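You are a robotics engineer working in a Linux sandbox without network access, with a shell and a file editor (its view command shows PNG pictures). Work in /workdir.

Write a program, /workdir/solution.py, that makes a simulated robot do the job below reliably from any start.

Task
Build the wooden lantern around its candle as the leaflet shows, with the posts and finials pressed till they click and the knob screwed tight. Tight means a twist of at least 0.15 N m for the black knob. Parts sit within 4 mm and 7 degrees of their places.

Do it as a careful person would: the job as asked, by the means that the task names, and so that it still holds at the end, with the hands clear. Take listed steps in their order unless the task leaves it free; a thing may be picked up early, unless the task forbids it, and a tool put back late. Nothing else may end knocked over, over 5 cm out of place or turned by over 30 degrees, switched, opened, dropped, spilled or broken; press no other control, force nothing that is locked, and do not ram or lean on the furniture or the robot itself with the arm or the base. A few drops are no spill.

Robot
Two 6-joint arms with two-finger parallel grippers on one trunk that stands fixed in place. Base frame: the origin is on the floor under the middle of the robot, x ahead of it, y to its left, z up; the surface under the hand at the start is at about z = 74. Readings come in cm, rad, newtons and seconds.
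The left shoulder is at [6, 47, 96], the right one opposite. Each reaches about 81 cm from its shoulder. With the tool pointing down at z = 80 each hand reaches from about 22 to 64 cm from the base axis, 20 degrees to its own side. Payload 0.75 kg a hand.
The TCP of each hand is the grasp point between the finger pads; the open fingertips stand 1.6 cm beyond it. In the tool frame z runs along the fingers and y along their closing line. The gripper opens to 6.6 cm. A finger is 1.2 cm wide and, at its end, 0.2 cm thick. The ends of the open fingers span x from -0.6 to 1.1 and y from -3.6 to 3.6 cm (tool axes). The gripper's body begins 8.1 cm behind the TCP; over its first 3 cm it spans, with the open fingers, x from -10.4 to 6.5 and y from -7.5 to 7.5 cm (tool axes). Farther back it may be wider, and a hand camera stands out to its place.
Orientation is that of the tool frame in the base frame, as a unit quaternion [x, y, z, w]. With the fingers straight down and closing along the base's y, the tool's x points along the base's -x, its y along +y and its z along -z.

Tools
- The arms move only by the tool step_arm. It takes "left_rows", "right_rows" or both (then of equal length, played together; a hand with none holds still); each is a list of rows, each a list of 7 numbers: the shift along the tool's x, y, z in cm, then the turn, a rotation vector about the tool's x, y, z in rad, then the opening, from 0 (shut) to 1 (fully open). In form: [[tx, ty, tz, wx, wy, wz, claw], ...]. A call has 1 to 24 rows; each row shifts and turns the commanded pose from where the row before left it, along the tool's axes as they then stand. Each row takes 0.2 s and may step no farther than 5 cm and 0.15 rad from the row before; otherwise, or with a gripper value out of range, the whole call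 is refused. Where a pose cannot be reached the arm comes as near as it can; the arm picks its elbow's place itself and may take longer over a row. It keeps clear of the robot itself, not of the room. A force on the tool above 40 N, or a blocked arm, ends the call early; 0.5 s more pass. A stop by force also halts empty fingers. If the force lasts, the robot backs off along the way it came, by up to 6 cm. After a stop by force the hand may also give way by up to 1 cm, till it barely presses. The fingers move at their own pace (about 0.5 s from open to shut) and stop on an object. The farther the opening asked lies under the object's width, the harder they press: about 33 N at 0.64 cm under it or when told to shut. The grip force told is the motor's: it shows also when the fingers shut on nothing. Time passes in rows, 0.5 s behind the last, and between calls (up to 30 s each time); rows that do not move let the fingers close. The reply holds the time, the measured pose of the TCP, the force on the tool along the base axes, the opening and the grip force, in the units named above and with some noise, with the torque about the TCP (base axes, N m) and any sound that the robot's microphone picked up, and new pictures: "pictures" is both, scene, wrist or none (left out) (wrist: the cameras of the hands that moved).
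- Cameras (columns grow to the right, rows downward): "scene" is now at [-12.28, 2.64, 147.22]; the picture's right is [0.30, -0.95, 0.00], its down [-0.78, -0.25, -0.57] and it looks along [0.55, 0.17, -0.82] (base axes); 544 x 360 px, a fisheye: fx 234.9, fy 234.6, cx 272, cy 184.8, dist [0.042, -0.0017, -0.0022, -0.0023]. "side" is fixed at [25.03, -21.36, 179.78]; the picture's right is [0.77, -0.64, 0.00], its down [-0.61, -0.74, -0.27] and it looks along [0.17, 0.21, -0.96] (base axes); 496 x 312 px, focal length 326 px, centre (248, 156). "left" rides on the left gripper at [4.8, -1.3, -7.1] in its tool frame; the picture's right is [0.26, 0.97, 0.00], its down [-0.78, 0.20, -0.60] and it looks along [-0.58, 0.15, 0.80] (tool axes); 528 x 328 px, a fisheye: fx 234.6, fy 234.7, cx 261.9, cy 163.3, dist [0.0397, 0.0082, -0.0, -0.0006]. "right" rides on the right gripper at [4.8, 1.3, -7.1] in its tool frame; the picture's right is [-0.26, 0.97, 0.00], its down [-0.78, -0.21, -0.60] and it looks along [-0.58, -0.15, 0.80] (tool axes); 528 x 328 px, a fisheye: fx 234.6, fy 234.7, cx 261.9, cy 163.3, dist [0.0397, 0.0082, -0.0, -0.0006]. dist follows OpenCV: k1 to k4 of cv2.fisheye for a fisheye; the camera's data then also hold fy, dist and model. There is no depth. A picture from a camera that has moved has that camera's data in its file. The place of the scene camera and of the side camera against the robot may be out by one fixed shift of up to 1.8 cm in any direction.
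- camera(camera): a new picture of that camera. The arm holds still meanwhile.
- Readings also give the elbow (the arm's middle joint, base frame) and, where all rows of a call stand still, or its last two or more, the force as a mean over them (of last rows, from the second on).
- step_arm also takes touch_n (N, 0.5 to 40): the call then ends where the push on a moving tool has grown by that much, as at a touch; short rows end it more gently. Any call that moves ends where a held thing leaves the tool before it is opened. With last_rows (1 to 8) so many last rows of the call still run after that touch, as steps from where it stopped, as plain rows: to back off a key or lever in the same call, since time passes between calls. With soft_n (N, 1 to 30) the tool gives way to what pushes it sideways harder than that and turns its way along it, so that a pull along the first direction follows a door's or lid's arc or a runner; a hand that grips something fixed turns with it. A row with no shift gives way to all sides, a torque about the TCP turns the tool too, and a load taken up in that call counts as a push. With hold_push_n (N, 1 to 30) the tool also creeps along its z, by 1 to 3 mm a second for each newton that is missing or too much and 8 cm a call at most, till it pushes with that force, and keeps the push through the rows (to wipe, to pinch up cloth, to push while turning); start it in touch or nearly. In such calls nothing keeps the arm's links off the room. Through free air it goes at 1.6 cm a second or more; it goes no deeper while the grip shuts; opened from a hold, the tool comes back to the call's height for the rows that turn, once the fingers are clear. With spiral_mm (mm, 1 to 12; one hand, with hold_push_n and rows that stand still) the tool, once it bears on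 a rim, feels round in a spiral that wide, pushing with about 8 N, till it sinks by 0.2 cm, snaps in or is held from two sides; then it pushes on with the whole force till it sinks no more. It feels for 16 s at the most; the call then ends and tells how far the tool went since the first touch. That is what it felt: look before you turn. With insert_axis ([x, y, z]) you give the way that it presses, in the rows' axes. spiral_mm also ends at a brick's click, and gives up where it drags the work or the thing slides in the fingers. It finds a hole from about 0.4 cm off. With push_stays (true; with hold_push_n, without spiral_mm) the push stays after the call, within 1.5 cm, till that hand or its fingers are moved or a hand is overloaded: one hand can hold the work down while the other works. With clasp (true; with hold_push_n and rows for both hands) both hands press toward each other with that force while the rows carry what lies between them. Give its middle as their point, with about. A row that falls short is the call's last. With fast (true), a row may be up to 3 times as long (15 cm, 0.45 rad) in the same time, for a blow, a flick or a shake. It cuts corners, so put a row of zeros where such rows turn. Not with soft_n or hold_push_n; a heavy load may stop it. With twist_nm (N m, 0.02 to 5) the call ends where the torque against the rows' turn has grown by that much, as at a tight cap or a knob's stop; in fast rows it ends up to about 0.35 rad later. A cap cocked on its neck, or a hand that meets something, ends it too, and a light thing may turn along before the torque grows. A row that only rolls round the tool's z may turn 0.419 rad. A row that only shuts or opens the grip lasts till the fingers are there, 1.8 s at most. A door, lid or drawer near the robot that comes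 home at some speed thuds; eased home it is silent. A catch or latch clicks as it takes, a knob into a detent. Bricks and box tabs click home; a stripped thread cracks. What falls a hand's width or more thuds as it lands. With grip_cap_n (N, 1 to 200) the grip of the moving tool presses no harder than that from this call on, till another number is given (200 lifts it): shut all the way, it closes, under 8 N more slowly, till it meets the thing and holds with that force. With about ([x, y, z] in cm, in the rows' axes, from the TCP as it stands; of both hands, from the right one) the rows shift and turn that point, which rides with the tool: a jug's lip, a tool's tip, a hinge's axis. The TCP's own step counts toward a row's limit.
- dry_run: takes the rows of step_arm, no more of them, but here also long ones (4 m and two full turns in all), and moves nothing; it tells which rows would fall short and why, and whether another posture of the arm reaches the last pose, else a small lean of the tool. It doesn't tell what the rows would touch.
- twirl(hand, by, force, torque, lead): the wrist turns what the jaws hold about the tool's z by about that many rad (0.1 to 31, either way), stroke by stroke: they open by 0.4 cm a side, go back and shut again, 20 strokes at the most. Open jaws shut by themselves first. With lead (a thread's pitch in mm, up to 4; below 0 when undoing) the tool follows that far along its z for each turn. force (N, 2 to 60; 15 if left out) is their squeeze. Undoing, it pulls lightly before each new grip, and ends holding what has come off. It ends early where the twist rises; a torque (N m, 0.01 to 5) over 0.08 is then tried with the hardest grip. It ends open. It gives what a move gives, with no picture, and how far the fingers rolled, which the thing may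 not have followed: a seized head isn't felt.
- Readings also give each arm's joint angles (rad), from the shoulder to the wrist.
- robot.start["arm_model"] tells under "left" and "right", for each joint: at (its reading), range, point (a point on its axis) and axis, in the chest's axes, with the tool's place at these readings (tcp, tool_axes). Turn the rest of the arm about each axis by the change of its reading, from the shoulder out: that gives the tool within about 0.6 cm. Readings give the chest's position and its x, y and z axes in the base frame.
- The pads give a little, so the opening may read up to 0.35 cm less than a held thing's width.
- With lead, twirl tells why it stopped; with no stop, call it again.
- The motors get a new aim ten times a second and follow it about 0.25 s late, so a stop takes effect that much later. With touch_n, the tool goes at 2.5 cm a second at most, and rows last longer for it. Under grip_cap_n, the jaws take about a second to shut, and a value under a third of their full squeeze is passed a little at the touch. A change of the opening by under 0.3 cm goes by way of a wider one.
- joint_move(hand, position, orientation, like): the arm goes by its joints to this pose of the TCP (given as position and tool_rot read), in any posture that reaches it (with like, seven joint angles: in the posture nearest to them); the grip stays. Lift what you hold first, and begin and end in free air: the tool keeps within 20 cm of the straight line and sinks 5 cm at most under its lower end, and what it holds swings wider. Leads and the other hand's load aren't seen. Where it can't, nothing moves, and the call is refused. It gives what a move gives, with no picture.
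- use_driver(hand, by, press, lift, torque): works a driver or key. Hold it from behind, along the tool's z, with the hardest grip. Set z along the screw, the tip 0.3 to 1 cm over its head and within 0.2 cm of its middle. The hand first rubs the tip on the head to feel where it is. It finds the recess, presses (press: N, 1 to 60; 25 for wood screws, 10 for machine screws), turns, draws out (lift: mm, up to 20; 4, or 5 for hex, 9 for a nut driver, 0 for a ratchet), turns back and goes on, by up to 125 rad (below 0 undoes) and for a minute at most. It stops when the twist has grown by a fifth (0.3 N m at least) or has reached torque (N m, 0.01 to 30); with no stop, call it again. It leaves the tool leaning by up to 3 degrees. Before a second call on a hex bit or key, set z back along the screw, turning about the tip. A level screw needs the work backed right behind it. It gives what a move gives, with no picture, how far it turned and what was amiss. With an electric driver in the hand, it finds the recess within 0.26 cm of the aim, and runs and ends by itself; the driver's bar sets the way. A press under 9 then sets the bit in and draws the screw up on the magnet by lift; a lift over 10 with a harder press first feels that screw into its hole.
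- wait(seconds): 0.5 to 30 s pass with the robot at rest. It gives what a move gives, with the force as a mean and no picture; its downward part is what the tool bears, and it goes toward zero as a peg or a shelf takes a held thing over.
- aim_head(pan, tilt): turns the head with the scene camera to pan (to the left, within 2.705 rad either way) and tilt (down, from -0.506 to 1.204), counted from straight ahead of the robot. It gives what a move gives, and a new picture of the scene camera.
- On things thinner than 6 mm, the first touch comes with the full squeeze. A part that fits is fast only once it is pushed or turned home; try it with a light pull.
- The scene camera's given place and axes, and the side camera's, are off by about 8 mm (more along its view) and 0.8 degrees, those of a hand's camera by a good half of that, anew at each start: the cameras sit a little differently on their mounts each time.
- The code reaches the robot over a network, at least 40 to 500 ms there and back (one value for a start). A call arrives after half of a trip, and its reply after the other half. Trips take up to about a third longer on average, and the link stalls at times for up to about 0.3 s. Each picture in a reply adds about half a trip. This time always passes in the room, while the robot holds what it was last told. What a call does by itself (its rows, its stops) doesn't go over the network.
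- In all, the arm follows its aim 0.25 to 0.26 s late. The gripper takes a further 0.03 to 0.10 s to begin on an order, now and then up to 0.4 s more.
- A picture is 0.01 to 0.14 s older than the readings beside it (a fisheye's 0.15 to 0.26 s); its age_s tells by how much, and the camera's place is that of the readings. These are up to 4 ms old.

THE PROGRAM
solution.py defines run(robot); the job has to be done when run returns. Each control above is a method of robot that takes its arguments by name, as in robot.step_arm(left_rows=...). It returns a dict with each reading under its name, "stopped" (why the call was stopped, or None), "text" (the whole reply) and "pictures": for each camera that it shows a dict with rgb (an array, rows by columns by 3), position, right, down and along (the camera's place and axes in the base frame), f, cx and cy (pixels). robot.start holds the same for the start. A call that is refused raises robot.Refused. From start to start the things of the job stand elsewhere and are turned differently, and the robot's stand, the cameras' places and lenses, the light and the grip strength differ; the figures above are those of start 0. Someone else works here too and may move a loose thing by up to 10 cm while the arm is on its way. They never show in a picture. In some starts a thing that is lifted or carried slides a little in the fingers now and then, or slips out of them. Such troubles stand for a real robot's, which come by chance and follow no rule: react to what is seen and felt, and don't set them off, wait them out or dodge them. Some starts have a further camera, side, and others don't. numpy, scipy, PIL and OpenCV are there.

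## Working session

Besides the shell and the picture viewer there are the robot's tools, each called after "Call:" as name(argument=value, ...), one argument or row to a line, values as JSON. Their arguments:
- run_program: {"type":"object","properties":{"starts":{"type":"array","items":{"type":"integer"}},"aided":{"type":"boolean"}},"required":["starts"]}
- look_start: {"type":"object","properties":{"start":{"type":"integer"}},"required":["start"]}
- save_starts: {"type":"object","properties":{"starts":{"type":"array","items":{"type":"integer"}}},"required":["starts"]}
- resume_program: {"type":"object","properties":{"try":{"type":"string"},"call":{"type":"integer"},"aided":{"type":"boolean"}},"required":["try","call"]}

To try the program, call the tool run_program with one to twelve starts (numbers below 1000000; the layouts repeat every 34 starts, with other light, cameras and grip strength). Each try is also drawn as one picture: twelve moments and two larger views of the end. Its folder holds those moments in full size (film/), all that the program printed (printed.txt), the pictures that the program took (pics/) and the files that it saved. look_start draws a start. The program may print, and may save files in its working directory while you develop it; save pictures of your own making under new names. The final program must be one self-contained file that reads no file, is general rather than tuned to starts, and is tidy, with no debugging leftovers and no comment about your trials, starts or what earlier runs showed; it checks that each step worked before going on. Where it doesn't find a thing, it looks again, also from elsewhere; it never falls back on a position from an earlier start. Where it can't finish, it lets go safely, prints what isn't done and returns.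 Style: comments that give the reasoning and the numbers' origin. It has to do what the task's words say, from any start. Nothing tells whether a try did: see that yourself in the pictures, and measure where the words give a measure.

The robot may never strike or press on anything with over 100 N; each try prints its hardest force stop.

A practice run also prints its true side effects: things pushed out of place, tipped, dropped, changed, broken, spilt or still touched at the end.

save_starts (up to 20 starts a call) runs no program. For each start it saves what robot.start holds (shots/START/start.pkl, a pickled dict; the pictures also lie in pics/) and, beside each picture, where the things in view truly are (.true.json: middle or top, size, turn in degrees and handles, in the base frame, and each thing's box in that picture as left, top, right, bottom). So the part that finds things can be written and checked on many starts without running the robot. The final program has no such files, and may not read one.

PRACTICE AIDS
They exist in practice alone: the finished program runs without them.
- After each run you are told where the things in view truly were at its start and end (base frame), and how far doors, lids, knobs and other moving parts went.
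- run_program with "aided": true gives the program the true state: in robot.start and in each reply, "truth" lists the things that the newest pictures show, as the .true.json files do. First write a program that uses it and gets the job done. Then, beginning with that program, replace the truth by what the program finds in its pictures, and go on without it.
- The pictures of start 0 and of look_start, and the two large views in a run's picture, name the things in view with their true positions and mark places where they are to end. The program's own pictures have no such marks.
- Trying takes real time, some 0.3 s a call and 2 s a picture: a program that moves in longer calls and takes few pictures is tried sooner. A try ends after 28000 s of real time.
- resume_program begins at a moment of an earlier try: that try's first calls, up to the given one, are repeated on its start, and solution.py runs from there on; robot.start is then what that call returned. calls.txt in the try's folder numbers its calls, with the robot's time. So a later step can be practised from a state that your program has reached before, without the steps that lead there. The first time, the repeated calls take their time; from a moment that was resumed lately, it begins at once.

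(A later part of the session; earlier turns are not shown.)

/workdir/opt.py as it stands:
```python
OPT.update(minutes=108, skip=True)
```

```bash
cd /workdir; cat src/f_*.py src/g_*.py
```

```text
# ---------------------------------------------------------------- one arm

def camera_pose(data):
    U, _, V = np.linalg.svd(np.array([data['right'], data['down'], data['along']]).T)
    return pose(data['position'], U @ V)


class Hand:
    """Moves one arm, whose joints trail their commands by friction and sag.

    A joint only follows once its command leads it by a certain angle. That lead is added to each
    command, for the direction that the joint is to go in, and is learnt anew from each free move.
    """
    # The leads in rad, measured on these arms: the middle between both directions and half their
    # difference, each as a constant and as a share of the joint's load.
    SAG = np.array([[0, -4, -4, 0, -1, 1], [0, -9.5, -8, 0, 0, 0]]) / 1000
    PLAY = np.array([[2.1, 3.5, 2.5, 1.2, 2, 1.2], [0, 7.5, 5, 0, 0, 0]]) / 1000
    SCATTER = np.array([1.2, 2, 2.5, 3, 3.5, 3]) / 1000   # of a lead from move to move
    STIFFNESS = np.array([70, 265, 240, 70, 190, 20])   # N m a rad, measured by pressing
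    TICK = 0.00153   # the step of the joint readings
    OPEN = 6.6

    def __init__(self, robot, world, side, hands, heard):
        self.robot, self.side, self.hands, self.heard = robot, side, hands, heard
        start = robot.start
        self.wrist = Wrist(world, side, self.angles(start))
        mount = inverse(self.told(start)) @ camera_pose(start['pictures'][side])
        self.camera = Camera(world, mount, [0.35, 0.35, 0.5] + [0.006] * 3, self.wrist)   # the task's mounting error
        self.fingers = Thing(world, 'fingers', pose(), [0.08] * 3 + [0.002] * 3, self.wrist)
        self.claw, self.squeeze, self.held = 1.0, 200, None
        self.way, self.learnt = np.zeros(6), np.zeros((6, 2))   # for each joint: more sag, more play
        self.unsure = np.tile(np.diag([0.003, 0.002]) ** 2, (6, 1, 1))
        self.read(start)
        self.assume(self.q)
        self.window = Picture(start['pictures'][side], self.camera)
        self.hide(self.window)
        self.window.free = cv2.erode(self.window.free, np.ones((21, 21)))   # aims miss by some 10 px

    def told(self, reply):
        return pose(reply[f'{self.side}_position'], Rotation.from_quat(reply[f'{self.side}_tool_rot']).as_matrix())

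    def angles(self, reply):
        """The joint angles. They read in steps of 1.5 mrad; the tool's pose is told more finely and fills these in."""
        q = np.array(reply[f'{self.side}_joint angles'])[READINGS] * SIGNS[self.side]
        weights = 0.0005 / np.repeat([0.01, 0.0007], 3)
        slopes = np.vstack([jacobian(self.side, q) * weights[:, None], np.eye(6)])
        misses = np.pad(step_to(self.told(reply), linkage(self.side, q)[0]) * weights, (0, 6))
        return q + np.linalg.lstsq(slopes, misses, rcond=None)[0]

    @property
    def q(self):
        return self.wrist.q

    def read(self, reply):
        q = self.angles(reply)
        if abs(q - self.q).max() > 0.0006:   # less than that is the readings' own noise
            self.wrist.read(q)
        self.gap = reply[f'{self.side}_finger_gap']
        self.twist = -self.told(reply)[:3, 2] @ reply[f'{self.side}_torque']   # against a forward roll

    def call(self, tool, **arguments):
        try:
            reply = getattr(self.robot, tool)(**arguments)
        except self.robot.Refused as refusal:
            self.assume(self.q)
            raise Trouble(f'{tool} was refused: {refusal}') from None
        for hand in self.hands.values() if tool != 'camera' else ():
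            hand.read(reply)
        self.heard += [sound for line in re.findall('heard: (.*)', reply['text']) for sound in line.split(', ')]
        return reply

    def pose(self, q=None):
        """Where the fingers truly are, now or at the readings q."""
        return self.wrist.pose(q) @ self.fingers.local()

    def posture(self, T):
        """Roughly the readings at any number of poses; good enough to judge their strain."""
        errors = self.wrist.world.x[self.wrist.errors]
        return joints_for(self.side, pose(-errors[9:12]) @ T) - errors[:6]

    def joints(self, T, near=None):
        """The readings at which the fingers truly have the pose T, by Newton's method."""
        q = self.posture(T) if near is None else near
        for _ in range(6):
            miss = step_to(T, self.pose(q))
            if norm(miss * [1, 1, 1, 20, 20, 20]) < 0.005:
                break
            q = q + np.clip(np.linalg.solve(jacobian(self.side, q), miss), -0.3, 0.3)
        if norm(miss[:3]) > 0.1 or q[2] < CRANK + 0.2 or q[4] < 0.12 or (q < LOWEST).any() or (q > HIGHEST).any():
            raise Trouble(f'the {self.side} hand cannot reach there')
        return q

    def grips(self, part):
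        """Whether the shut fingers have the part between them; the task says that the pads give by up to 0.35 cm."""
        return max(GRIPS[part.kind][2] - 0.4, 0.2) < self.gap < GRIPS[part.kind][2] + 0.2

    def balls(self, gap=None):
        load = self.held and (self.held.shape, inverse(self.pose()) @ self.held.pose())
        return bulk(self.gap if gap is None else gap, load)

    def solids(self, q=None):
        """The hand and forearm as obstacles for the other hand."""
        _, points, axes = linkage(self.side, self.q if q is None else q)
        forearm = pose(points[2], np.c_[cross(axes[2], axes[3]), axes[2], axes[3]])
        return [(SHAPES['gripper'], self.pose(q)), (SHAPES['fingers'], self.pose(q)), (SHAPES['forearm'], forearm)]

    def lead(self, q, way):
        load = loads(self.side, q)
        return (self.SAG[0] + self.SAG[1] * load + self.learnt[:, 0]
                + way * (self.PLAY[0] + self.PLAY[1] * abs(load) + self.learnt[:, 1]))

    def learn(self, before, asked):
        """A small Kalman filter for each joint. One that has stuck shows only that it needs more than it got."""
        surprise = self.command - self.q - self.lead(self.q, self.way)
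        stuck = abs(self.q - before) < 0.5 * self.TICK
        self.unsure += np.diag([0.0006, 0.0002]) ** 2 * (1 + 10 * min(norm(self.q - before), 1))
        for k in np.flatnonzero(asked & ~(stuck & (surprise * self.way < 0))):
            lever = np.array([1, self.way[k]])
            gain = self.unsure[k] @ lever / (lever @ self.unsure[k] @ lever + self.SCATTER[k] ** 2)
            self.learnt[k] += gain * np.clip(surprise[k] + stuck[k] * self.way[k] * self.TICK, -0.01, 0.01)
            self.unsure[k] -= np.outer(gain, lever @ self.unsure[k])

    def rows(self, command):
        """The rows from the last command to this one, each within the tool's limits.

        The robot keeps steps to 0.01 cm and 0.01 degree; they are rounded here, or the remainders would add up.
        """
        count, rows = int(apart(self.aim, linkage(self.side, command)[0]) / 3.6) + 1, []
        for q in np.linspace(self.command, command, count + 1)[1:]:
            step = step_to(inverse(self.aim) @ linkage(self.side, q)[0], pose())
            shift, spin = step[:3].round(2), np.radians(np.degrees(step[3:]).round(2))
            self.aim = self.aim @ pose(shift, turn(spin))
            rows.append([*shift.tolist(), *spin.tolist(), self.claw])
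        self.command = command
        return rows

    def play(self, rows, **options):
        for k in range(0, len(rows), 24):
            reply = self.call('step_arm', **{f'{self.side}_rows': rows[k:k + 24]}, pictures='none', **options)
            if reply['stopped'] or 'out of reach' in reply['text']:
                self.assume(self.q)
                raise Trouble(f'the {self.side} arm was stopped: {reply["stopped"] or "out of reach"}')

    def follow(self, path, free=True, start=None, rest=1):
        """Takes the joints through the readings of the path, and rests for some rows. Only a free move teaches their leads."""
        rows, before, moved = [], self.q, np.zeros(6, bool)
        at = self.q if start is None else start
        for q in path:
            going = abs(q - at) > 0.5 * self.TICK
            self.way, at, moved = np.where(going, np.sign(q - at), self.way), np.where(going, q, at), moved | going
            rows += self.rows(np.where(moved, q + self.lead(q, self.way), self.command))
        self.meant = path[-1]
        self.play(rows + [row for _ in range(rest) for row in self.rows(self.command)])
        if free:
            self.learn(before, moved)

    def line(self, T, step, q=None, slow=True, needed=1.0):
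        """Readings along the straight line to T, from here or from the readings q, slowing down towards its end.

        Beyond the share of it that is needed, the line ends where the arm's reach does.
        """
        start, path, done = self.pose(q), [self.q if q is None else q], 0.0
        length = apart(start, T) + 1e-6
        while done < length:
            done = min(done + min(step, 0.12 + 0.5 * (length - done) if slow else step), length)
            try:
                path.append(self.joints(nudged(start, step_to(T, start) * done / length), path[-1]))
            except Trouble:
                if done <= needed * length:
                    raise
                break
        return path[1:]

    def move(self, T, step=1.0, within=0.3, tries=3):
        """Goes straight to T through free air, and makes good what is missing."""
        for _ in range(tries):
            self.follow(self.line(T, step))
            if apart(self.pose(), T) < within:
                return

    def open(self, gap, squeeze=200):
        """Sets the fingers' gap, and the most that they may squeeze with in N; 200 is no limit."""
        claw = float(np.clip(gap / self.OPEN, 0, 1))
        if (claw, squeeze) != (self.claw, self.squeeze):
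            self.claw, self.squeeze = claw, squeeze
            self.play(self.rows(self.command) + self.rows(self.command), grip_cap_n=squeeze)

    def roll(self, angle, free=True):
        """Takes the last joint alone to this reading."""
        self.follow(np.linspace(self.meant, [*self.meant[:5], angle], 3)[1:], free, self.meant)

    def hover(self, T, tries):
        """Comes down to T from just above it, with every joint wound up in the way that it takes downwards.

        That repeats to half a millimetre. The leads become the mean of what these tries have needed.
        Tells whether the way was free: in free air the hand ends at most half a centimetre high.
        """
        q = self.joints(T, self.q)
        down = -np.linalg.inv(jacobian(self.side, q))[:, 2]
        self.way = self.way if tries else np.where(down < 0, -1.0, 1.0)
        above = q - 0.5 * down - 0.005 * self.way
        back, forth = (above + self.lead(q, sign * self.way) for sign in (-1, 1))
        commands = [(self.command + back) / 2, back, back, (back + forth) / 2, *np.linspace(forth, forth + q - above, 5)]
        self.meant = q
        self.play([row for command in commands + commands[-1:] for row in self.rows(command)])
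        free = (self.pose() - T)[2, 3] < 0.55
        self.learnt[:, 0] += free * (q - self.q) / (min(tries, 2) + 1.2)
        return free

    def sink(self, depth, step, rest=1):
        """Goes on straight down from where the last move was meant to end; returns how far it is held up."""
        path = self.line(shifted(self.pose(self.meant), -depth * UP), step, self.meant, slow=False)
        self.follow(path, False, self.meant, rest)
        return self.pose()[2, 3] - self.pose(self.meant)[2, 3]

    def wiggle(self, radius):
        """Circles twice round where the last move was meant to end; returns how far the hand is still held up."""
        T = self.pose(self.meant)
        ring = [self.joints(shifted(T, radius * about_z(angle)[0]), self.meant) for angle in np.arange(6) * np.pi / 3]
        self.follow(2 * ring + [self.meant], False, self.meant)
        return (self.pose() - T)[2, 3]

    def press(self, force):
        """Presses down that much harder for a moment, by loading each joint with its share of the force."""
        before, more = self.command, -force * jacobian(self.side, self.q)[2] / 100 / self.STIFFNESS
        self.play([row for share in (0.3, 0.7, 1, 1, 1, 1, 1, 0.7, 0.3, 0, 0, 0) for row in self.rows(before + share * more)])

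    def assume(self, command):
        self.command, self.meant, self.aim = command, self.q, linkage(self.side, command)[0]

    def reckon(self):
        """Gives the arm a command that is known here: rows only tell it steps from its last one."""
        self.assume(self.q + self.lead(self.q, np.zeros(6)))
        self.call('joint_move', hand=self.side, position=self.aim[:3, 3].tolist(),
                  orientation=Rotation.from_matrix(self.aim[:3, :3]).as_quat().tolist(),
                  like=np.insert(self.command * SIGNS[self.side], 2, 0).tolist())

    def sees(self, poses, points):
        """Which of the points the camera would show beside the open fingers, from each of the hand's poses."""
        cameras = poses @ self.camera.local()
        spots = self.window.pixels(carry(self.window.T, (points - cameras[:, None, :3, 3]) @ cameras[:, :3, :3]))
        return self.window.has(self.window.free, spots)

    def hide(self, picture):
        """Leaves this hand and its forearm out of the picture."""
        own = picture.camera is self.camera
        for side in (-1, 1):
            corners = [carry(self.pose(), section) for section in finger_corners(self.gap, side)]
            for near, far in zip(corners, corners[1:]):
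                picture.blot(picture.free, np.vstack([near, far]), 3 if own else 1)
        for shape, T in [] if own else self.solids()[::2]:
            for block in shape.blocks:
                corners = carry(T, box_corners(*block))
                if (carry(inverse(picture.T), corners)[:, 2] > 1).all():
                    picture.blot(picture.free, corners, 2)


# ---------------------------------------------------------------- looking about

class Bench:
    """Both hands, and what their cameras have shown of the table."""
    # The right hand's first views, mirrored for the left: the TCP from the middle between the
    # trays, tilt and roll. The first shows both trays and the base; then the roll changes by
    # degrees, so that each view's error is small by what the ones before have taught.
    SURVEY = [(0, -16, 27, 0.6, -2.9), (8, -40, 27, 0.6, -2.9), (-8, -52, 27, 0.5, -2.9), (-14, -10, 28, 0.5, -2.9),
              (-6, -24, 24, 0.15, -1.7), (-14, -10, 24, 0.2, -0.7), (-18, -26, 24, 0, 0.9), (-20, -46, 26, -0.2, 0)]
    CLEAR_VIEWS = unit(np.array([[-0.22, 0, 1], [-0.42, 0, 1]]))   # in the tool frame: over and between the fingertips
    SLIDES = np.diag([0.8, 0.8, 0, 0, 0, 0.1])[[0, 1, 5]]   # about as far as a hand's camera follows edges

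    def __init__(self, robot):
        self.world, self.hands, self.head, self.heard = World(), {}, None, []
        self.finder, self.surveyed = Finder(self.world), 0
        self.stand = self.world.add('stand', pose(), np.zeros(6))
        for side in HANDS:
            self.hands[side] = Hand(robot, self.world, side, self.hands, self.heard)

    @property
    def base(self):
        return self.world.of('base')[0]

    def clicked(self):
        """A post or finial snaps as it goes home, and pops if it is drawn out again."""
        return [sound for sound in self.heard if sound in ('snap', 'pop')][-1:] == ['snap']

    def other(self, hand):
        return self.hands['left' if hand.side == 'right' else 'right']

    def visible(self):
        """The things whose shapes are known well enough to steer by."""
        return [thing for thing in self.world.things if thing.kind not in ('leaflet', 'wall', 'stand')]

    def placed(self, without=()):
        """Shapes and poses of all that is not in a hand."""
        return [(thing.shape, thing.pose()) for thing in self.world.things
                if thing not in without and not any(thing is hand.held for hand in self.hands.values())]

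    def travel(self, hand, q):
        room, balls = Room(self.placed() + self.other(hand).solids()), hand.balls()
        if room.gap(hand.pose(q), balls) < min(room.gap(hand.pose(), balls), 0) - 0.4:
            raise Trouble(f'the {hand.side} hand has no room there')
        if abs(q - hand.q).max() > hand.TICK:
            hand.follow(Router(hand, room, balls).way(hand.q, q))
        self.open_wide(hand)

    def open_wide(self, hand):
        """Clears the view of an empty hand's camera, if the fingers have room."""
        if not hand.held and hand.claw < 1:
            room = Room(self.placed())
            if room.gap(hand.pose(), bulk(hand.OPEN)) >= min(room.gap(hand.pose(), hand.balls()), 0.3):
                hand.open(hand.OPEN)

    def aimed(self, hand, place, tilt, roll):
        """The readings for a pose that is given for the right hand, or its mirror image for the left."""
        sign = 1 if hand.side == 'right' else -1
        place = np.array(place) * [1, sign, 1]
        way = place - SHOULDER[hand.side]
        return hand.posture(pose(place, tool_axes(np.arctan2(way[1], way[0]), tilt, sign * roll)))

    def park(self, hand):
        self.travel(hand, self.aimed(hand, (30, -50, 108), 0, 0))

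    def look(self, hand, tries=2):
        """Takes a picture with a hand's camera and learns from it."""
        picture = Picture(hand.call('camera', camera=hand.side)['pictures'][hand.side], hand.camera)
        if hand.gap > 3 and not hand.held:
            hand.fingers.shape = finger_shape(hand.gap)
            self.world.study(picture, [hand.fingers], 1)
        for either in self.hands.values():
            either.hide(picture)
        world = self.world
        things = self.visible()
        before = world.x.copy(), world.P.copy()
        picture.sights = world.study(picture, things, tries)
        for thing, slips, least in self.slips():
            share, worth = picture.shows(thing)
            if share < least and worth > 12:
                better, unknowns = world.trace(picture, thing, slips)
                if better > max(share + 0.08, 0.5):
                    world.x, world.P = before
                    world.x[thing.unknowns] = unknowns
                    world.P[thing.unknowns, thing.unknowns] += 0.1 * slips.T @ slips
                    before = world.x.copy(), world.P.copy()
                    picture.sights = world.study(picture, things, tries)
        return picture

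    def slips(self):
        """What can move unfelt: a part in the fingers, and the base on the table.

        Each comes with its three likeliest steps, and the share of its edges below which these are tried.
        """
        for part in filter(None, (hand.held for hand in self.hands.values())):
            across, along, lever = np.array([0.0, 1, 0]), part.local()[:3, 2], part.local()[:3, 3] - TIP / 2
            aside = cross(across, along)
            swing, rock = (np.append(cross(axis, lever), axis) for axis in (0.1 * across, 0.03 * aside))
            # Pictures hardly show how far a post has slid along itself; that is left to the touch.
            yield part, np.array([swing, np.pad(0.4 * aside, (0, 3)), rock if part.kind == 'post' else np.pad(0.5 * along, (0, 3))]), 0.6
        for base in self.world.of('base'):
            if base.parent is None:
                yield from ((base, size * self.SLIDES, least) for size, least in ((1, 0.6), (2.5, 0.3)))

    def look_with_head(self):
        data = self.hands['left'].call('aim_head', pan=0, tilt=0.9)['pictures']['scene']
        self.head = self.head or Camera(self.world, camera_pose(data), [0.8] * 3 + [0.012] * 3)   # the task's error
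        picture = Picture(data, self.head)
        for hand in self.hands.values():
            hand.hide(picture)
        return picture

    def find_trays(self):
        """Finds the large things from the head, and with them what stands in the trays' racks."""
        world, picture = self.world, self.look_with_head()
        trays, bases = (self.finder.guesses(kind, [picture], count, []) for kind, count in (('tray', 2), ('base', 1)))
        if len(trays) < 2 or not bases:
            raise Trouble('the trays and the base are not to be seen')
        rough, exact = spread(1.5, 0.02, 0.002, 0.08), spread(0.2, 0.01, 0.001, 0.005)
        left, right = (world.add('tray', T, rough) for _, T in sorted(trays, key=lambda guess: -guess[1][1, 3]))
        world.add('base', bases[0][1], rough)
        rack = world.add('rack', pose(), exact, left)
        world.add('sticks', pose(), exact, right)
        for x in RACK_PLACES:
            world.add('post', pose((x, POST_ROW, TRAY_FLOOR)), spread(0.1, 0.01, 0.006, 0.02), rack)
            world.add('panel', upright((x, PANEL_ROW, TRAY_FLOOR), np.pi / 2), spread(0.15, 0.01, 0.015, 0.015), rack)
        world.study(picture, world.of('tray', 'base'))
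        self.finder.find_leaflet(picture)
        world.add('wall', shifted(pose(right.pose()[:3, 3]), (0, -42, 0)), np.zeros(6))   # the nearest that the wall stands
        return picture

    def find_again(self, thing):
        """Follows the base or a tray, with all that it carries, to where it has been pushed."""
        for hand in self.hands.values():
            self.park(hand)
        picture, old, doubt = self.look_with_head(), thing.pose(), spread(0.5, 0.02, 0.002, 0.05)
        starts = [old] + [shifted(old, 8 * about_z(angle)[0]) for angle in np.arange(6) * np.pi / 3]   # it goes by up to 10 cm
        best = 0.4, old
        for start in starts:
            thing.put(start, doubt)
            share, unknowns = self.world.trace(picture, thing, 5 * self.SLIDES)
            if share > best[0]:
                best = share, nudged(start, np.array(unknowns))
            if share > 0.7:
                break
        thing.put(best[1], doubt)
        if best[1] is old:
            raise Trouble(f'the {thing.kind} is not to be found')
        self.world.study(picture, self.visible())

    def sweep(self):
        """Pictures of the whole table from both hands."""
        middle = np.mean([tray.pose()[:3, 3] for tray in self.world.of('tray')], 0)
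        pictures = []
        for hand in self.hands.values():
            self.park(self.other(hand))
            for *offset, tilt, roll in self.SURVEY:
                q = self.aimed(hand, middle * [0.5, 0.5 if hand.side == 'right' else -0.5, 1] + [26, 0, 0] + offset, tilt, roll)
                if np.isfinite(strain(q)):
                    self.travel(hand, q)
                    pictures.append(self.look(hand, tries=8))
        return pictures

    def survey(self):
        world, finder = self.world, self.finder
        world.things = [self.stand]
        for hand in self.hands.values():
            hand.reckon()
        for hand in self.hands.values():
            self.park(hand)
        from_head = self.find_trays()
        pictures = self.sweep()
        world.study(from_head, world.of('tray', 'base', 'rack', 'post', 'panel'))
        for picture in pictures:
            world.anchor(picture, self.visible())
        pictures.append(from_head)
        finder.find_front_edge(pictures)
        missing = list(LOOSE)
        for thing in finder.find(LOOSE, pictures):
            missing.remove(thing.kind)
        # What is still missing after a few more views is hidden, and is sought again when it is needed.
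        self.search(missing, None, pictures, 5)
        self.surveyed = finder.coverage(pictures)[1]

    def search(self, kinds, near, pictures, views, wanted=LOOSE):
        """Looks for things till the wanted ones among them are found.

        It looks from several sides round a place where they were last, then where the table was seen least.
        """
        kinds, targets = list(kinds), []
        for view in range(views):
            if not set(kinds) & set(wanted):
                break
            target = near if near is not None and view < 3 else self.least_seen(pictures, targets, near)
            targets.append(target)
            hands = sorted(self.hands.values(), key=lambda hand: norm(target - SHOULDER[hand.side]))
            hand = hands[target is near and view == 2]
            with contextlib.suppress(Trouble):
                eyes = [picture.T[:3, 3] for picture in pictures if picture.q is not None]
                self.travel(hand, self.viewpoint(hand, box_corners(target, np.array([7, 7, 0])), 1.25,
                                                 self.other(hand).solids(), self.placed(), unlike=eyes))
                pictures.append(self.look(hand, tries=8))
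                for thing in self.finder.find(kinds, pictures):
                    kinds.remove(thing.kind)

    def least_seen(self, pictures, tried, near):
        grid, weight = self.finder.coverage(pictures)
        need = np.exp(-(weight + self.surveyed * (near is None)) / 0.25) * self.finder.on_table(grid, 1)
        need *= (np.minimum(*(norm(grid - shoulder) for shoulder in SHOULDER.values())) < 80) & (abs(grid[..., 1] + 4) < 58)
        for thing in self.world.of('base', 'roof', 'leaflet'):   # nothing shows under or behind these
            beyond = abs(carry(inverse(upright(thing.pose()[:3, 3], yaw_of(thing.pose()))), grid)[..., :2])
            need *= (beyond > [15 if thing.kind == 'leaflet' else 7, thing.shape.half[1]]).any(-1)
        need = cv2.blur(need, (9, 9)) / (1 + (0 if near is None else norm(grid - near) / 25))
        for target in tried:
            need *= 0.3 + 0.7 * ramp(norm(grid - target), 6, 16)
        return grid[np.unravel_index(need.argmax(), need.shape)]

    def viewpoint(self, hand, points, slope, keep_off=(), in_the_way=(), along=None, unlike=()):
        """A posture in which the camera looks down on the points at about this slope.

        The hand stays clear of the shapes to keep off. It looks rather along a level line, if one
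        is given, and not from where the eyes were that it is to be unlike.
        """
        target, mount = points.mean(0), hand.camera.local()[:3, 3]
        way, poses = target - SHOULDER[hand.side], [hand.pose()]
        for swing, tilt, roll in itertools.product(np.arange(-0.9, 1, 0.3), np.arange(0, 1.5, 0.2), (0, -0.8, 0.8, -1.6, 1.6, -2.7, 2.7)):
            R = tool_axes(np.arctan2(way[1], way[0]) + swing, tilt, roll)
            poses += [pose(target - R @ (distance * aim + mount), R) for distance in (19, 22, 26, 30, 35) for aim in self.CLEAR_VIEWS]
        poses = np.array(poses)
        postures, eyes = hand.posture(poses), poses[:, :3, 3] + poses[:, :3, :3] @ mount
        postures[0] = hand.q
        rays, travel = unit(eyes - target), norm((postures - hand.q) * [1, 1, 1, 0.5, 0.5, 0.3])
        shown = hand.sees(poses, points)
        costs = (0.5 * strain(postures) + norm(eyes - target) / 8 + 4 * (np.arcsin(rays[:, 2]) - slope) ** 2
                 + 0.2 * travel + 0.3 * (travel > 0) + 6 * (1 - shown.mean(1)))
        if along is not None:
            costs += 1.5 * (1 - (unit(rays[:, :2]) @ unit(along[:2])) ** 2)
        for eye in unlike:
            costs += 6 * ramp(rays @ unit(eye - target), 0.8, 1)
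        router = Router(hand, Room(self.placed() + list(keep_off)), bulk(hand.OPEN))
        screens = [(shape, inverse(T)) for shape, T in [*in_the_way, (self.stand.shape, pose())]]
        best, tested = (np.inf, None), 0
        for k in np.argsort(costs):
            if costs[k] >= best[0] or tested > 60:
                break
            gap = router.gap(postures[k])
            if gap > 2.0:
                hidden = np.any([shape.hides(carry(back, points), carry(back, eyes[k])) for shape, back in screens], 0)
                best, tested = min(best, (costs[k] + 0.5 * max(4 - gap, 0) + 5 * (hidden & shown[k]).mean(), k)), tested + 1
        if best[1] is None:
            raise Trouble(f'the {hand.side} hand finds no place to look from')
        return postures[best[1]]
```

```bash
cd /workdir; cat src/h_*.py; cat harness.py; cat ln.sh
```

```text
# ---------------------------------------------------------------- grips and seats

ORDER = ['dish', 'candle'] + ['post'] * 4 + ['panel'] * 4 + ['roof', *BLOCK_WIDTHS, 'bead', 'knob'] + ['finial'] * 4
ROOF_HEIGHT = BASE_TOP - TENON + POST_TOP

# For each kind: the height at which it is gripped, how far the fingertips reach beyond that, its
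# width there, and how many turns about its axis leave it the same (24 stands for round).
# The base is lifted by its centre peg and the roof by its square one.
GRIPS = {'base': (2.45, 0.35, 0.66, 1), 'dish': (0.9, 0.65, 5.8, 24), 'candle': (5.9, 0.9, 4.4, 24),
         'post': (7.9, 1.2, 2.0, 4), 'panel': (12.1, 0.7, 0.5, 2), 'roof': (3.6, 1.1, 1.15, 4),
         'bead': (0.9, 0.6, 2.4, 24), 'knob': (1.45, 1.0, 2.9, 24), 'finial': (0.92, 0.55, 1.66, 24),
         **{name: (0.7, 0.5, wide, 4) for name, wide in BLOCK_WIDTHS.items()}}


def back_off(kind):
    """How far the fingers come and go along themselves, to be well clear of a part."""
    return max(SHAPES[kind].height - GRIPS[kind][0] + GRIPS[kind][1] + 0.7, 3.3)


def headroom(kind):
    """How high a part is carried over a rim. Only a post is long enough to slide far down in the fingers and still be held."""
    return 2.4 if kind == 'post' else 1.2


def opening(kind, cramped=False):
    """The gap with which the fingers go round a part and let go of it."""
    return min(GRIPS[kind][2] + (0.55 if cramped else 1.4), Hand.OPEN)


@functools.cache
def bulk_round(kind, cramped=False):
    """The hand round a part, with all that its fingertips sweep over as they shut."""
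    gap = opening(kind, cramped)
    swept = np.vstack([bulk(less) for less in np.linspace(GRIPS[kind][2], gap, 3)[:2]])
    return np.vstack([bulk(gap), swept[swept[:, 2] > 1]])


def turns(count):
    return np.array([pose(R=about_z(2 * np.pi * k / count)) for k in range(count)])


@functools.cache
def footprint(kind):
    """Points all over the ground that a part covers, high enough to meet a tray's rim but not its floor."""
    ground = np.unique(skin(SHAPES[kind], 1.4)[:, :2].round(1), axis=0)
    return np.c_[ground, np.full(len(ground), TRAY_FLOOR + 0.1), np.zeros(len(ground))]


class Grip:
    """One way to hold a kind of part: hold is the fingers' pose in its frame."""

    def __init__(self, kind, tilt, heading=0.0, higher=0.0, shallower=0.0):
        height, beyond = GRIPS[kind][0] + higher, GRIPS[kind][1] - shallower
        R = tool_axes(heading, tilt)
        # Tilting must not bring the lower corner of a fingertip, which is 0.96 wide, any lower.
        place = (height + max(beyond * (np.cos(tilt) - 1) + 0.48 * abs(np.sin(tilt)), 0)) * UP
        # Fingers tilted this far would meet a post: they let a panel slide down the last of its way.
        # Holding it nearer to its side then gains reach, which is all that such a tilt is for.
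        self.short = 3.0 if kind == 'panel' and abs(tilt) > 0.75 else 0.0
        place[0] = -2.0 * np.sign(tilt) * bool(self.short)
        middle = TIP * [kind != 'knob', 0, 1] - beyond * UP   # the knob is turned about the tool's own axis
        self.tilt, self.hold = tilt, pose(place - R @ middle, R)
        # Tilted back, the camera is right over the part and sees nothing of a tall one's lower end.
        self.cost = 1.5 * tilt ** 2 + max(-tilt, 0) * height / 8 + self.short / 2 + 8 * (higher + shallower)


@functools.cache
def grips_for(kind):
    """The grips in which the hand clears the part and the table under it."""
    rests, headings = [pose(TABLE * UP)], np.arange(24) * np.pi / 12 if kind == 'base' else [0.0]   # the base's peg is round
    # Tilted back, the camera would come down on a post's top.
    grips = [Grip(kind, tilt, heading) for tilt in np.arange(-1 if kind == 'post' else -13, 14) / 10 for heading in headings]
    if kind == 'bead':   # in a tray's corner it can only be pinched above the rim
        grips += [Grip(kind, tilt, higher=0.8) for tilt in np.arange(-3, 4) / 5]
    if kind == 'finial':   # on its side it is held from across its axis
        rests += list(on_side(TABLE * UP, 0) @ turns(2))
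        grips += [Grip(kind, sign * tilt, shallower=less) for sign in (-1, 1) for tilt in (1.45, 1.7, 2.0, 2.3) for less in (0, 0.25)]
    return [grip for grip in grips
            if any(Room([(SHAPES[kind], T)]).gap(T @ grip.hold, bulk(opening(kind)), upward=4) > 0.2 for T in rests)]


class Seat:
    """Where a part belongs: a pose on an owner (None: on the table), and the heights at which it can catch on the way in."""

    def __init__(self, kind, owner, T, gates=(0.0,), clicks=False):
        self.kind, self.owner, self.T, self.gates, self.clicks = kind, owner, T, gates, clicks
        self.screwed = kind == 'knob' and owner is not None
        self.slack = np.clip(gates[-1] / 2, 0.4, 0.6)   # a part that seems lower than this is past all that could hold it up

    def frame(self):
        return pose() if self.owner is None else self.owner.pose()

    def pose(self):
        return self.frame() @ self.T

    def over(self, part, height):
        """The pose at this height over the seat that is nearest to the part's."""
        yaw = yaw_of(inverse(self.pose()) @ part.pose())
        count = GRIPS[self.kind][3]
        spin = about_z(yaw - (count <= 4) * wrap(yaw, 2 * np.pi / count))
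        return self.frame() @ shifted(self.T @ pose(R=spin), height * UP)

    def height(self, part):
        return carry(inverse(self.frame()), part.pose()[:3, 3])[2] - self.T[2, 3]

    def miss(self, part):
        """How the part's lower end is off sideways and in its turn."""
        return step_to(part.pose(), self.over(part, 0)) * [1, 1, 0, 0, 0, 1]

    def aside(self, part, aim=0):
        """How far the part's lower end is off its aim; a wide one's ends also count its turn."""
        return norm((self.miss(part) - aim) * [1, 1, 0, 0, 0, {'panel': 4.3, 'roof': 7.0}.get(self.kind, 0.8)])

    def has(self, part):
        """Whether the part is in the seat, or on its way in. A knob that only rests on its screw may have caught."""
        top = self.gates[0] + (0.15 if self.screwed else -0.2)
        return self.owner is not None and self.aside(part) < 0.3 and -0.5 < self.height(part) < top


def seats_for(kind, base, roof=None):
    """The leaflet's places for one kind of part. The roof may be yet to come."""
    roof = roof or Seat('roof', base, pose(ROOF_HEIGHT * UP))
    if kind == 'post':
        return [Seat(kind, base, pose((x, y, BASE_TOP - TENON)), [TENON], clicks=True) for x, y in CORNERS]
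    if kind == 'panel':
        return [Seat(kind, base, pose(R=about_z(yaw)) @ pose((0, 5.0, BASE_TOP)), [POST_TOP - TENON]) for yaw in QUARTERS]
    if kind == 'finial':
        return [Seat(kind, roof, pose((x, y, ROOF_TOP)), [0.7], clicks=True) for x, y in ROOF_PINS]
    owner, height, tops = {
        'dish': (base, BASE_TOP, [BASE_TOP + 0.7]), 'candle': (base, BASE_TOP + 0.75, [BASE_TOP + 1.5]),
        'roof': (base, ROOF_HEIGHT, [BASE_TOP - TENON + 15.0]),
        'bead': (roof, ROOF_TOP + 3 * BLOCK_HEIGHT, [SCREW_TOP]), 'knob': (roof, ROOF_TOP + 3 * BLOCK_HEIGHT + 1.8, [SCREW_TOP]),
        **{name: (roof, ROOF_TOP + k * BLOCK_HEIGHT, [SCREW_TOP, 4.8]) for k, name in enumerate(BLOCK_WIDTHS)}}[kind]
    return [Seat(kind, owner, pose(height * UP), [top - height for top in tops])]


# ---------------------------------------------------------------- planning

class Plan:
    """One hand takes a part, which is turned by spin and may be leant first, and puts it in a seat."""

    def __init__(self, hand, part, grip, lean, spin, seat, goal, openings):
        self.hand, self.part, self.grip, self.lean, self.seat, self.openings = hand, part, grip, lean, seat, openings
        self.hold, self.goal = spin @ grip.hold, goal @ inverse(spin)

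    def grasp(self):
        return self.part.pose() @ self.lean @ self.hold


class Stop:
    """A place on a part's way, and what each hand and grip costs there.

    At first only reach is counted. Room for the hand is slow to check, and is left till a grip is wanted.
    """

    def __init__(self, seat, hands, room, leans=(0.0,)):
        self.seat, self.room, grips = seat, room, grips_for(seat.kind)
        spins = [spin for spin in turns(GRIPS[seat.kind][3]) if abs((seat.pose() @ spin)[2, 1]) < 0.4]   # the pads close about level
        self.variants = [(pose(R=turn([lean, 0, 0])), spin) for lean in leans for spin in spins]
        self.poses = np.array([seat.pose() @ lean @ spin for lean, spin in self.variants])
        fingers = self.poses @ np.array([grip.hold for grip in grips])[:, None]
        raised = pose((seat.gates[0] + headroom(seat.kind)) * UP) @ fingers
        if seat.gates[0] > 5:
            fingers[..., 2, 3] += [[grip.short] for grip in grips]
        back = fingers @ pose(-back_off(seat.kind) * UP)
        self.ends, self.chosen = (fingers, back), {}
        postures = np.concatenate([hand.posture(np.array([fingers, raised, back])) for hand in hands], 1)
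        strains = strain(postures)
        self.options = strains[0] + strains[1:].mean(0) + np.repeat(15 * np.abs(leans), len(spins))
        if seat.screwed:   # strokes need a tool that is upright or nearly, and the first should be a long one
            self.options += np.tile([[40 * grip.tilt if 0 <= grip.tilt < 0.11 else np.inf] for grip in grips], (len(hands), 1))
            self.options += ramp(postures[0, ..., 5], -2.4, 2.6)
        self.costs = self.options.min(1)

    def within(self, room):
        """The same stop among other things."""
        stop = copy.copy(self)
        stop.room, stop.chosen, stop.costs = room, {}, self.options.min(1)
        return stop

    def settle(self, grip):
        """Adds the want of room to this grip's cost, and chooses the part's turn. Tells whether that was new."""
        if grip in self.chosen:
            return False
        kind, best = self.seat.kind, (np.inf, None)
        fingers, back = (poses[grip % len(poses)] for poses in self.ends)
        for k in np.argsort(self.options[grip]):
            if self.options[grip, k] >= best[0]:
                break
            way = np.linspace(fingers[k], back[k], int(back_off(kind) / 3) + 1)
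            for cramped in (False, True):
                gap = min(self.room.gap(T, bulk_round(kind, cramped), upward=4) for T in way)
                cost = self.options[grip, k] + 3 * ramp(-gap, -1.5, -0.1) ** 2 + 2 * cramped + 20 * max(0.1 - gap, 0)
                if gap > -0.1 and cost < best[0]:
                    best = cost, (k, cramped)
                if not -0.6 < gap < 0.1:
                    break
        self.costs[grip], self.chosen[grip] = best
        return True


class Planner:
    """Chooses hands, grips and places for the things of a bench. Costs are in the units of strain."""
    PAUSE = 3.0   # what setting a part down on the way costs

    def __init__(self, bench):
        self.bench, self.hands = bench, list(bench.hands.values())

    def plan(self, part, seat, later=None, taken=None, via=None):
        """The first move of the easiest way to the seat; the part may be set down twice, to change hands or grips.

        Looking ahead, later is what will stand about when its turn comes, and till then the part
        must keep off what is taken. The plan is None if the part can stay where it is.
        """
        kind, room = part.kind, Room(self.bench.placed([part]))
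        later = room if later is None else Room(later)
        # A panel can lean in its rack's slot, which brings the farthest one within reach.
        leans = [0, -0.1, 0.1, -0.17, 0.17] if kind == 'panel' and part.parent else [0]
        now, prices = [Stop(Seat(kind, None, part.pose(), [1.3]), self.hands, room, leans)], [0.0]
        end = Stop(seat, self.hands, later)
        for wider in (False, True):
            for price, T in () if not wider or part.parent else self.spots(part, room) if via is None else via:
                now.append(Stop(Seat(kind, None, T), self.hands, room))
                prices.append(self.PAUSE + price)
            last = now if later is room else [stop.within(later) for stop in now]
            free = [taken is None or self.clear_of(kind, stop.seat.pose(), taken) for stop in now]
            # Looking ahead, a part that has no way on from anywhere is at least put out of the way.
            cost, legs = self.cheapest(now, last, end, np.array(prices), np.where(free, 0, np.inf), np.inf if later is room else 30)
            if cost < self.PAUSE + 1:
                break
        if not np.isfinite(cost):
            raise Trouble(f'no hand can bring the {kind} to its place')
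        if not legs or legs[0][2] is end and later is not room:
            return None
        start, grip, stop = legs[0]
        hand, number = divmod(grip, len(grips_for(kind)))
        (first, tight), (second, tighter) = start.chosen[grip], stop.chosen[grip]
        return Plan(self.hands[hand], part, grips_for(kind)[number], *start.variants[first], stop.seat, stop.poses[second],
                    (opening(kind, tight), opening(kind, tighter)))

    def cheapest(self, now, last, end, prices, stays, limit):
        """The cost and the legs of the cheapest way from the first stop to the end. A leg is a stop, a grip and a stop."""
        grips = np.tile([grip.cost for grip in grips_for(end.seat.kind)], len(self.hands))
        while True:
            here, there = (np.array([stop.costs for stop in stops]) for stops in (now, last))
            onward = there + grips + end.costs
            lying, ways, best = np.where(np.arange(len(now)), np.inf, 0), [[]] * len(now), (np.inf, [])
            for _ in range(3):
                totals = lying + stays + np.minimum(onward.min(1), limit)
                k = totals.argmin()
                if totals[k] < best[0]:
                    best = totals[k], ways[k] + [(last[k], onward[k].argmin(), end)] * bool(onward[k].min() < limit)
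                held = lying[:, None] + here + grips
                sources, put = held.argmin(0), held.min(0) + here + prices[:, None]
                ways = [ways[sources[grip]] + [(now[sources[grip]], grip, stop)] for stop, grip in zip(now, put.argmin(1))]
                lying = put.min(1)
            if not any([stop.settle(grip) for start, grip, goal in best[1] for stop in (start, goal)]):
                return best

    def spots(self, part, room):
        """Free poses for a part on the table or in a tray, each with a price for being cramped or far."""
        finder, ground, options = self.bench.finder, footprint(part.kind), []
        right, left = sorted(tray.pose()[1, 3] for tray in self.bench.world.of('tray'))
        for place in np.mgrid[22:64:1.5, right - 30:left + 20:1.5, TABLE:TABLE + 1].reshape(3, -1).T:
            place[2] = finder.floor_at(place)
            for yaw in (0, np.pi / 6, np.pi / 3)[:1 if GRIPS[part.kind][3] > 4 else 3]:
                T = upright(place, yaw)
                gap = room.gap(T, ground, upward=100) if finder.on_table(carry(T, ground[:, :3]), 2).all() else 0
                if gap > 1.0:
                    options.append((norm(place - part.pose()[:3, 3]) / 25 + max(4.5 - gap, 0) ** 2 / 4, yaw, T))
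        kept = {}
        for price, yaw, T in sorted(options, key=lambda option: -option[0]):   # the best of each 4.5 cm square
            kept[(yaw, *T[:2, 3] // 4.5)] = price, T
        headings = QUARTERS if lies(part.pose()) else ()   # what lies may be stood up, or laid down another way round
        return [*kept.values(), *((price, on_side(T[:3, 3], heading)) for price, T in kept.values() for heading in headings)]

    @staticmethod
    def slide(start, site):
        """The base's poses as it slides to the site; it turns only once it is clear of where it stood."""
        step = step_to(site, start)
        return [nudged(start, step * np.repeat([share, ramp(share, 0.3, 1)], 3)) for share in np.linspace(0, 1, 14)]

    def effort(self, sites):
        """What it costs to build at each of the sites, by reach alone."""
        total = np.zeros(len(sites))
        # A part that its own side's hand cannot put in has to change hands. A panel cannot, as it does not stand.
        for kind, own, change in (('post', 0, 15), ('panel', 0, 100), ('roof', 1, 12), ('large block', 1, 5), ('knob', 0, 4), ('finial', 1, 3)):
            grips = [grip for grip in grips_for(kind) if (0 <= grip.tilt < 0.11 if kind == 'knob' else round(10 * grip.tilt) % 2 == 0 <= grip.tilt)]
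            spins = turns(min(GRIPS[kind][3], 8))
            holds = np.array([spin @ grip.hold for grip in grips for spin in spins])
            costs = np.repeat([grip.cost + 40 * grip.tilt * (kind == 'knob') for grip in grips], len(spins))
            for seat in seats_for(kind, Seat('base', None, pose())):
                poses = sites[:, None] @ (shifted(seat.pose(), max(seat.gates[0] + 1.7, 3.5) * UP) @ holds)
                by_hand = [(1.5 * strain(hand.posture(poses)) + costs).min(1) for hand in self.hands]
                total += np.minimum(by_hand[own], by_hand[1 - own] + change).clip(max=200) * (3 if 'block' in kind else 1)
        return total

    def site(self, base):
        """Where to build: the base starts too far out for an upright tool, which the knob needs."""
        finder, loose, start = self.bench.finder, self.bench.world.of(*LOOSE), base.pose()
        room, ground = Room(self.bench.placed([base] + loose)), footprint('base')
        least = min(0.8, room.gap(start, ground, upward=100) - 0.1)
        places = [place for place in np.mgrid[26:50:1.0, -20:20:1.0, TABLE:TABLE + 1].reshape(3, -1).T
                  if finder.on_table(place, 7.5) and not finder.on_table(place, 20)
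                  and room.gap(pose(place), np.array([[0, 0, TRAY_FLOOR + 0.1, 0]]), upward=100) > 4.9]
        sites = [upright(place, yaw_of(start) + yaw) for place in places for yaw in np.arange(-5, 5) * np.pi / 20]
        # No press on a post may tip the base over the table's edge.
        sites = np.array([T for T in sites if finder.on_table(carry(T, [(x, y, 0) for x, y in CORNERS]), 2.5).all()
                          and room.gap(T, ground[abs(ground[:, :2]).max(1) > 7], upward=100) > 0.8] + [start])
        costs, best = self.effort(sites) + self.PAUSE * (np.arange(len(sites)) < len(sites) - 1), (np.inf, None)
        for k in np.argsort(costs):
            if costs[k] >= best[0]:
                break
            way = self.slide(start, sites[k])
            swept = Room([(base.shape, T) for T in way[::2] + way[-1:]])
            cost = costs[k] + max(3 - room.gap(sites[k], ground, upward=100), 0) ** 2
            cost += sum(self.PAUSE + 5 * (part.kind == 'roof') for part in loose if not self.clear_of(part.kind, part.pose(), swept))
            if cost < best[0] and all(room.gap(T, ground, upward=100) > least for T in way):
                best = cost, sites[k]
        if best[1] is None:
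            raise Trouble('there is no room to build')
        return best[1]

    @staticmethod
    def clear_of(kind, T, room):
        return room.gap(upright([*T[:2, 3], TABLE], yaw_of(T)), footprint(kind), upward=100) > 1.0
# ================= development harness (not part of the final program)
import pickle, time, traceback, os, sys
np.set_printoptions(precision=2, suppress=True, linewidth=200, legacy='1.25')
OPT = {}
exec(open('/workdir/opt.py').read())
class Proxy:
    def __init__(s, robot, n=0):
        s.r, s.start, s.n, s.f, s.t = robot, robot.start, n, open('log.pkl', 'wb'), 0
        s.Refused = robot.Refused; s.keep('start', {}, robot.start)
    def keep(s, name, k, r):
        if name != 'camera' and time.time() - OPT.get('t0', time.time()) > 60 * (OPT.get('minutes', 999) + 6): raise SystemExit('time')
        r = dict(r); r['pictures'] = {c: {a: b for a, b in p.items() if a != 'rgb'} for c, p in r.get('pictures', {}).items()}
        ex = {h: (H.command.copy(), H.way.copy(), H.learnt.copy(), H.held and H.held.kind) for h, H in B[0].bench.hands.items()} if B else None
        pickle.dump((name, k, r, ex), s.f); s.f.flush()
    def __getattr__(s, name):
        def call(**k):
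            r = getattr(s.r, name)(**k); s.n += 1; s.keep(name, k, r); s.t = r.get('time', s.t)
            ex = [l for l in r['text'].split('\n') if l and not l.startswith(('time', 'left_', 'right_', 'chest', 'head pan')) and 'joints allow' not in l and 'stops so far' not in l]
            if ex and name != 'camera': log('   !', name, ex)
            return r
        return call
B, PX, LOGF, NPIC = [], [], [], [0]
def log(*a):
    print(f'[{PX[0].n} {PX[0].t:.0f}s]', *a, file=LOGF[0], flush=True)
class Pk(pickle.Pickler):
    def persistent_id(s, o):
        if isinstance(o, Proxy): return ('robot', 0)
        if isinstance(o, type) and globals().get(o.__name__) is o and o.__module__ == Builder.__module__: return ('class', o.__name__)
        if isinstance(o, Shape):
            for k, v in SHAPES.items():
                if v is o: return ('shape', k)
class Un(pickle.Unpickler):
    def persistent_load(s, p): return PX[0] if p[0] == 'robot' else globals()[p[1]] if p[0] == 'class' else SHAPES[p[1]]
def hook(cls, name, before=None, after=None):
    if not hasattr(cls, name): return
    old = getattr(cls, name)
    def new(*a, **k):
        if before: before(*a, **k)
        r = old(*a, **k)
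        if after: after(r, *a, **k)
        return r
    setattr(cls, name, new)
def checkpoint(b, name, *a):
    log('=====', name, 'cpu %.0f' % time.process_time(), 'min %.0f' % ((time.time() - OPT.get('t0', 0)) / 60))
    if name != 'end' and time.time() - OPT.get('t0', time.time()) > 60 * OPT.get('minutes', 999): raise SystemExit('time')
    if OPT.get('head') and len(b.todo) in OPT['head'] and b.todo[0] != 'survey': b.bench.look_with_head(); log('head')
    with open(f'cp{PX[0].n}.pkl', 'wb') as f: Pk(f).dump(b)
def ints(v): return ','.join('%d' % round(x) for x in v)
def miss(part):
    m = step_to(part.pose(), OPT['seat'].over(part, 0))
    return 'miss %s/%s' % (ints(m[:3] * 100), ints(m[3:] * 1000)) if norm(m[:2]) < 3 else ''
def looked(p, bench, hand, *a, **k):
    S = p.sights; NPIC[0] += 1; dots = []
    for s in S.values():
        if s.count and hasattr(s, 'spots'):
            g = s.hit & (abs(((s.found - s.spots) * s.across).sum(1)) < 1.1) if hasattr(s, 'found') and len(s.found) == len(s.spots) else np.zeros(s.count, bool)
            dots.append(np.c_[s.spots, g].astype(np.float32))
    pickle.dump((PX[0].n, hand.side, np.vstack(dots) if dots else np.zeros((0, 3)), np.packbits(p.free)), DOTS); DOTS.flush()
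    held = [h.held for h in bench.hands.values() if h.held]; f = OPT.get('focus')
    t = lambda x: '%s %.2f/%d' % (x.kind[:4], S[x].share, S[x].worth.sum())
    s = ''
    if held and OPT.get('seat'):
        s = miss(held[0])
        s += ' in %s' % ints((bench.world.x[held[0].unknowns] * [100, 100, 100, 1000, 1000, 1000])[[0, 2, 4]])
    elif f in S and OPT.get('plan') and hand is OPT['plan'].hand and f.parent is OPT['par']:
        s = 'off %s' % (inverse(OPT['plan'].grasp()) @ hand.pose())[:3, 3]
    log('look', hand.side[0], '%.2f' % agreement(S.values()), t(f) if f in S else '', s, *['LOW ' + t(x) for x in S if x is not f and x.kind not in ('tray','sticks','rack') and S[x].worth.sum() > 15 and S[x].share < .25 and hasattr(S[x], 'found')])
def transferring(b, plan):
    seat = plan.seat
    OPT.update(focus=plan.part, seat=seat, plan=plan, par=plan.part.parent); T = plan.goal @ plan.hold
    log('plan', plan.part.kind, plan.hand.side, 'cost %.1f' % OPT['cost'], 'tilt %.1f' % plan.grip.tilt, 'open %.1f' % plan.openings[0], 'lean %.2f' % plan.lean[1, 2], plan.part.pose()[:3, 3], '->', plan.goal[:3, 3], 'q', plan.hand.posture(plan.grasp())[1:], plan.hand.posture(T)[1:])
hook(Builder, "step", lambda b, *a: checkpoint(b, *a)); hook(Bench, 'look', None, looked); hook(Fitter, 'watch', transferring)
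hook(Fitter, 'confirm', None, lambda r, f, h, p: log('left', p.kind, miss(p)))
_T = Trouble.__init__
def _ti(s, *a): _T(s, *a); s.at = PX[0].n
_A = Builder.attempt
def _att(b, action, *a):
    def act(*a):
        try: action(*a)
        except Trouble as t:
            log(' X ', action.__name__, repr(t), '<', ' '.join(f.name for f in traceback.extract_tb(t.__traceback__)[1:] if f.name not in ('new', 'act'))); raise
    return _A(b, act, *a)
Builder.attempt = _att
hook(Hand, 'sink', None, lambda r, h, d, *a, **k: log('sink %.2f up %.2f' % (d, r), miss(h.held) if h.held else ''))
hook(Hand, 'hover', None, lambda r, h, T, n: log('hover' + '!' * (not r), n, miss(h.held), 'aim', ints((T @ h.held.local() - OPT['seat'].pose())[:2, 3] * 100)) if h.held else 0)
hook(World, 'trace', None, lambda r, w, p, t, s: log('trace', t.kind, '%.2f' % r[0], ints((np.array(r[1]) - w.x[t.unknowns]) * [100, 100, 100, 1000, 1000, 1000])))
hook(Hand, 'wiggle', None, lambda r, h, *a: log('wiggle up %.2f' % r, miss(h.held)))
hook(Fitter, 'feel', lambda f, h, s: OPT.update(nom=h.held.nominal), lambda r, f, h, s: log('felt', (h.held.nominal - OPT['nom'])[:3, 3]))
hook(Bench, 'find_again', None, lambda r, b, t: log('again', t.kind, t.pose()[:3, 3], yaw_of(t.pose())))
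hook(Hand, 'press', None, lambda r, h, f, *a, **k: log('press', f, 'z %.2f' % h.pose()[2, 3], 'gap', h.gap))
hook(Hand, 'open', None, lambda r, h, g, squeeze=200: g == 0 and log('shut', h.gap, squeeze))
hook(Hand, 'roll', None, lambda r, h, a, free=True: log('roll %.2f twist %.2f lag %.0f' % (a, h.twist, 1000 * (h.command[5] - h.q[5])), 'base yaw %.3f' % yaw_of(B[0].bench.base.pose())))
hook(Fitter, 'centre', None, lambda r, f, p, hold, n: log('centred', n, 'height %.2f' % p.seat.height(p.part), 'off', (shifted(hold, p.part.pose()[:3, 3]) - p.hand.pose())[:3, 3]))
hook(Finder, 'find', None, lambda r, f, kinds, *a, **k: log('found', len(r), 'of', len(kinds), [(t.kind[:3], *t.pose()[:2, 3].round(1)) for t in r]))
hook(Planner, 'cheapest', None, lambda r, *a: OPT.update(cost=r[0]))
def run(robot):
    global DOTS
    LOGF.append(open('log.txt', 'w')); DOTS = open('dots.pkl', 'wb'); cp = OPT.get('resume')
    PX.append(Proxy(robot, int(cp.split('cp')[-1][:-4]) if cp else 0))
    B.append(Un(open(cp, 'rb')).load() if cp else Builder(PX[0])); b = B[0]
    if 'steps' in OPT: b.todo = b.todo[:OPT['steps']]
    if 'patch' in OPT: OPT['patch'](b)
    OPT['t0'] = time.time(); OPT['skipped'] = []
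    try:
        b.build()
        while OPT.get('skip') and len(b.todo) > 1 and b.todo[0] not in ('survey', 'base'):
            OPT['skipped'].append(b.todo.pop(0)); b.build()
    except BaseException as e:
        log(traceback.format_exc()); print('FAILED', b.todo[:1], repr(e))
    checkpoint(b, "end"); print('calls', PX[0].n, 'pics', NPIC[0], 'cpu %.0f' % time.process_time(), 'left', len(b.todo), 'skipped', OPT['skipped'])
# ln.sh START[:RUN] a b : log lines with call numbers a..b
d=$(python -c "from see import rd; print(rd('$1'))"); awk -v a=$2 -v b=$3 '{n=substr($1,2)+0; if ($1 ~ /^\[/ && n>=a && n<=b) print}' $d/log.txt | sed 's/ [0-9]*s\]/]/; s/  */ /g; s/0\././g' | cut -c1-${4:-150}
```

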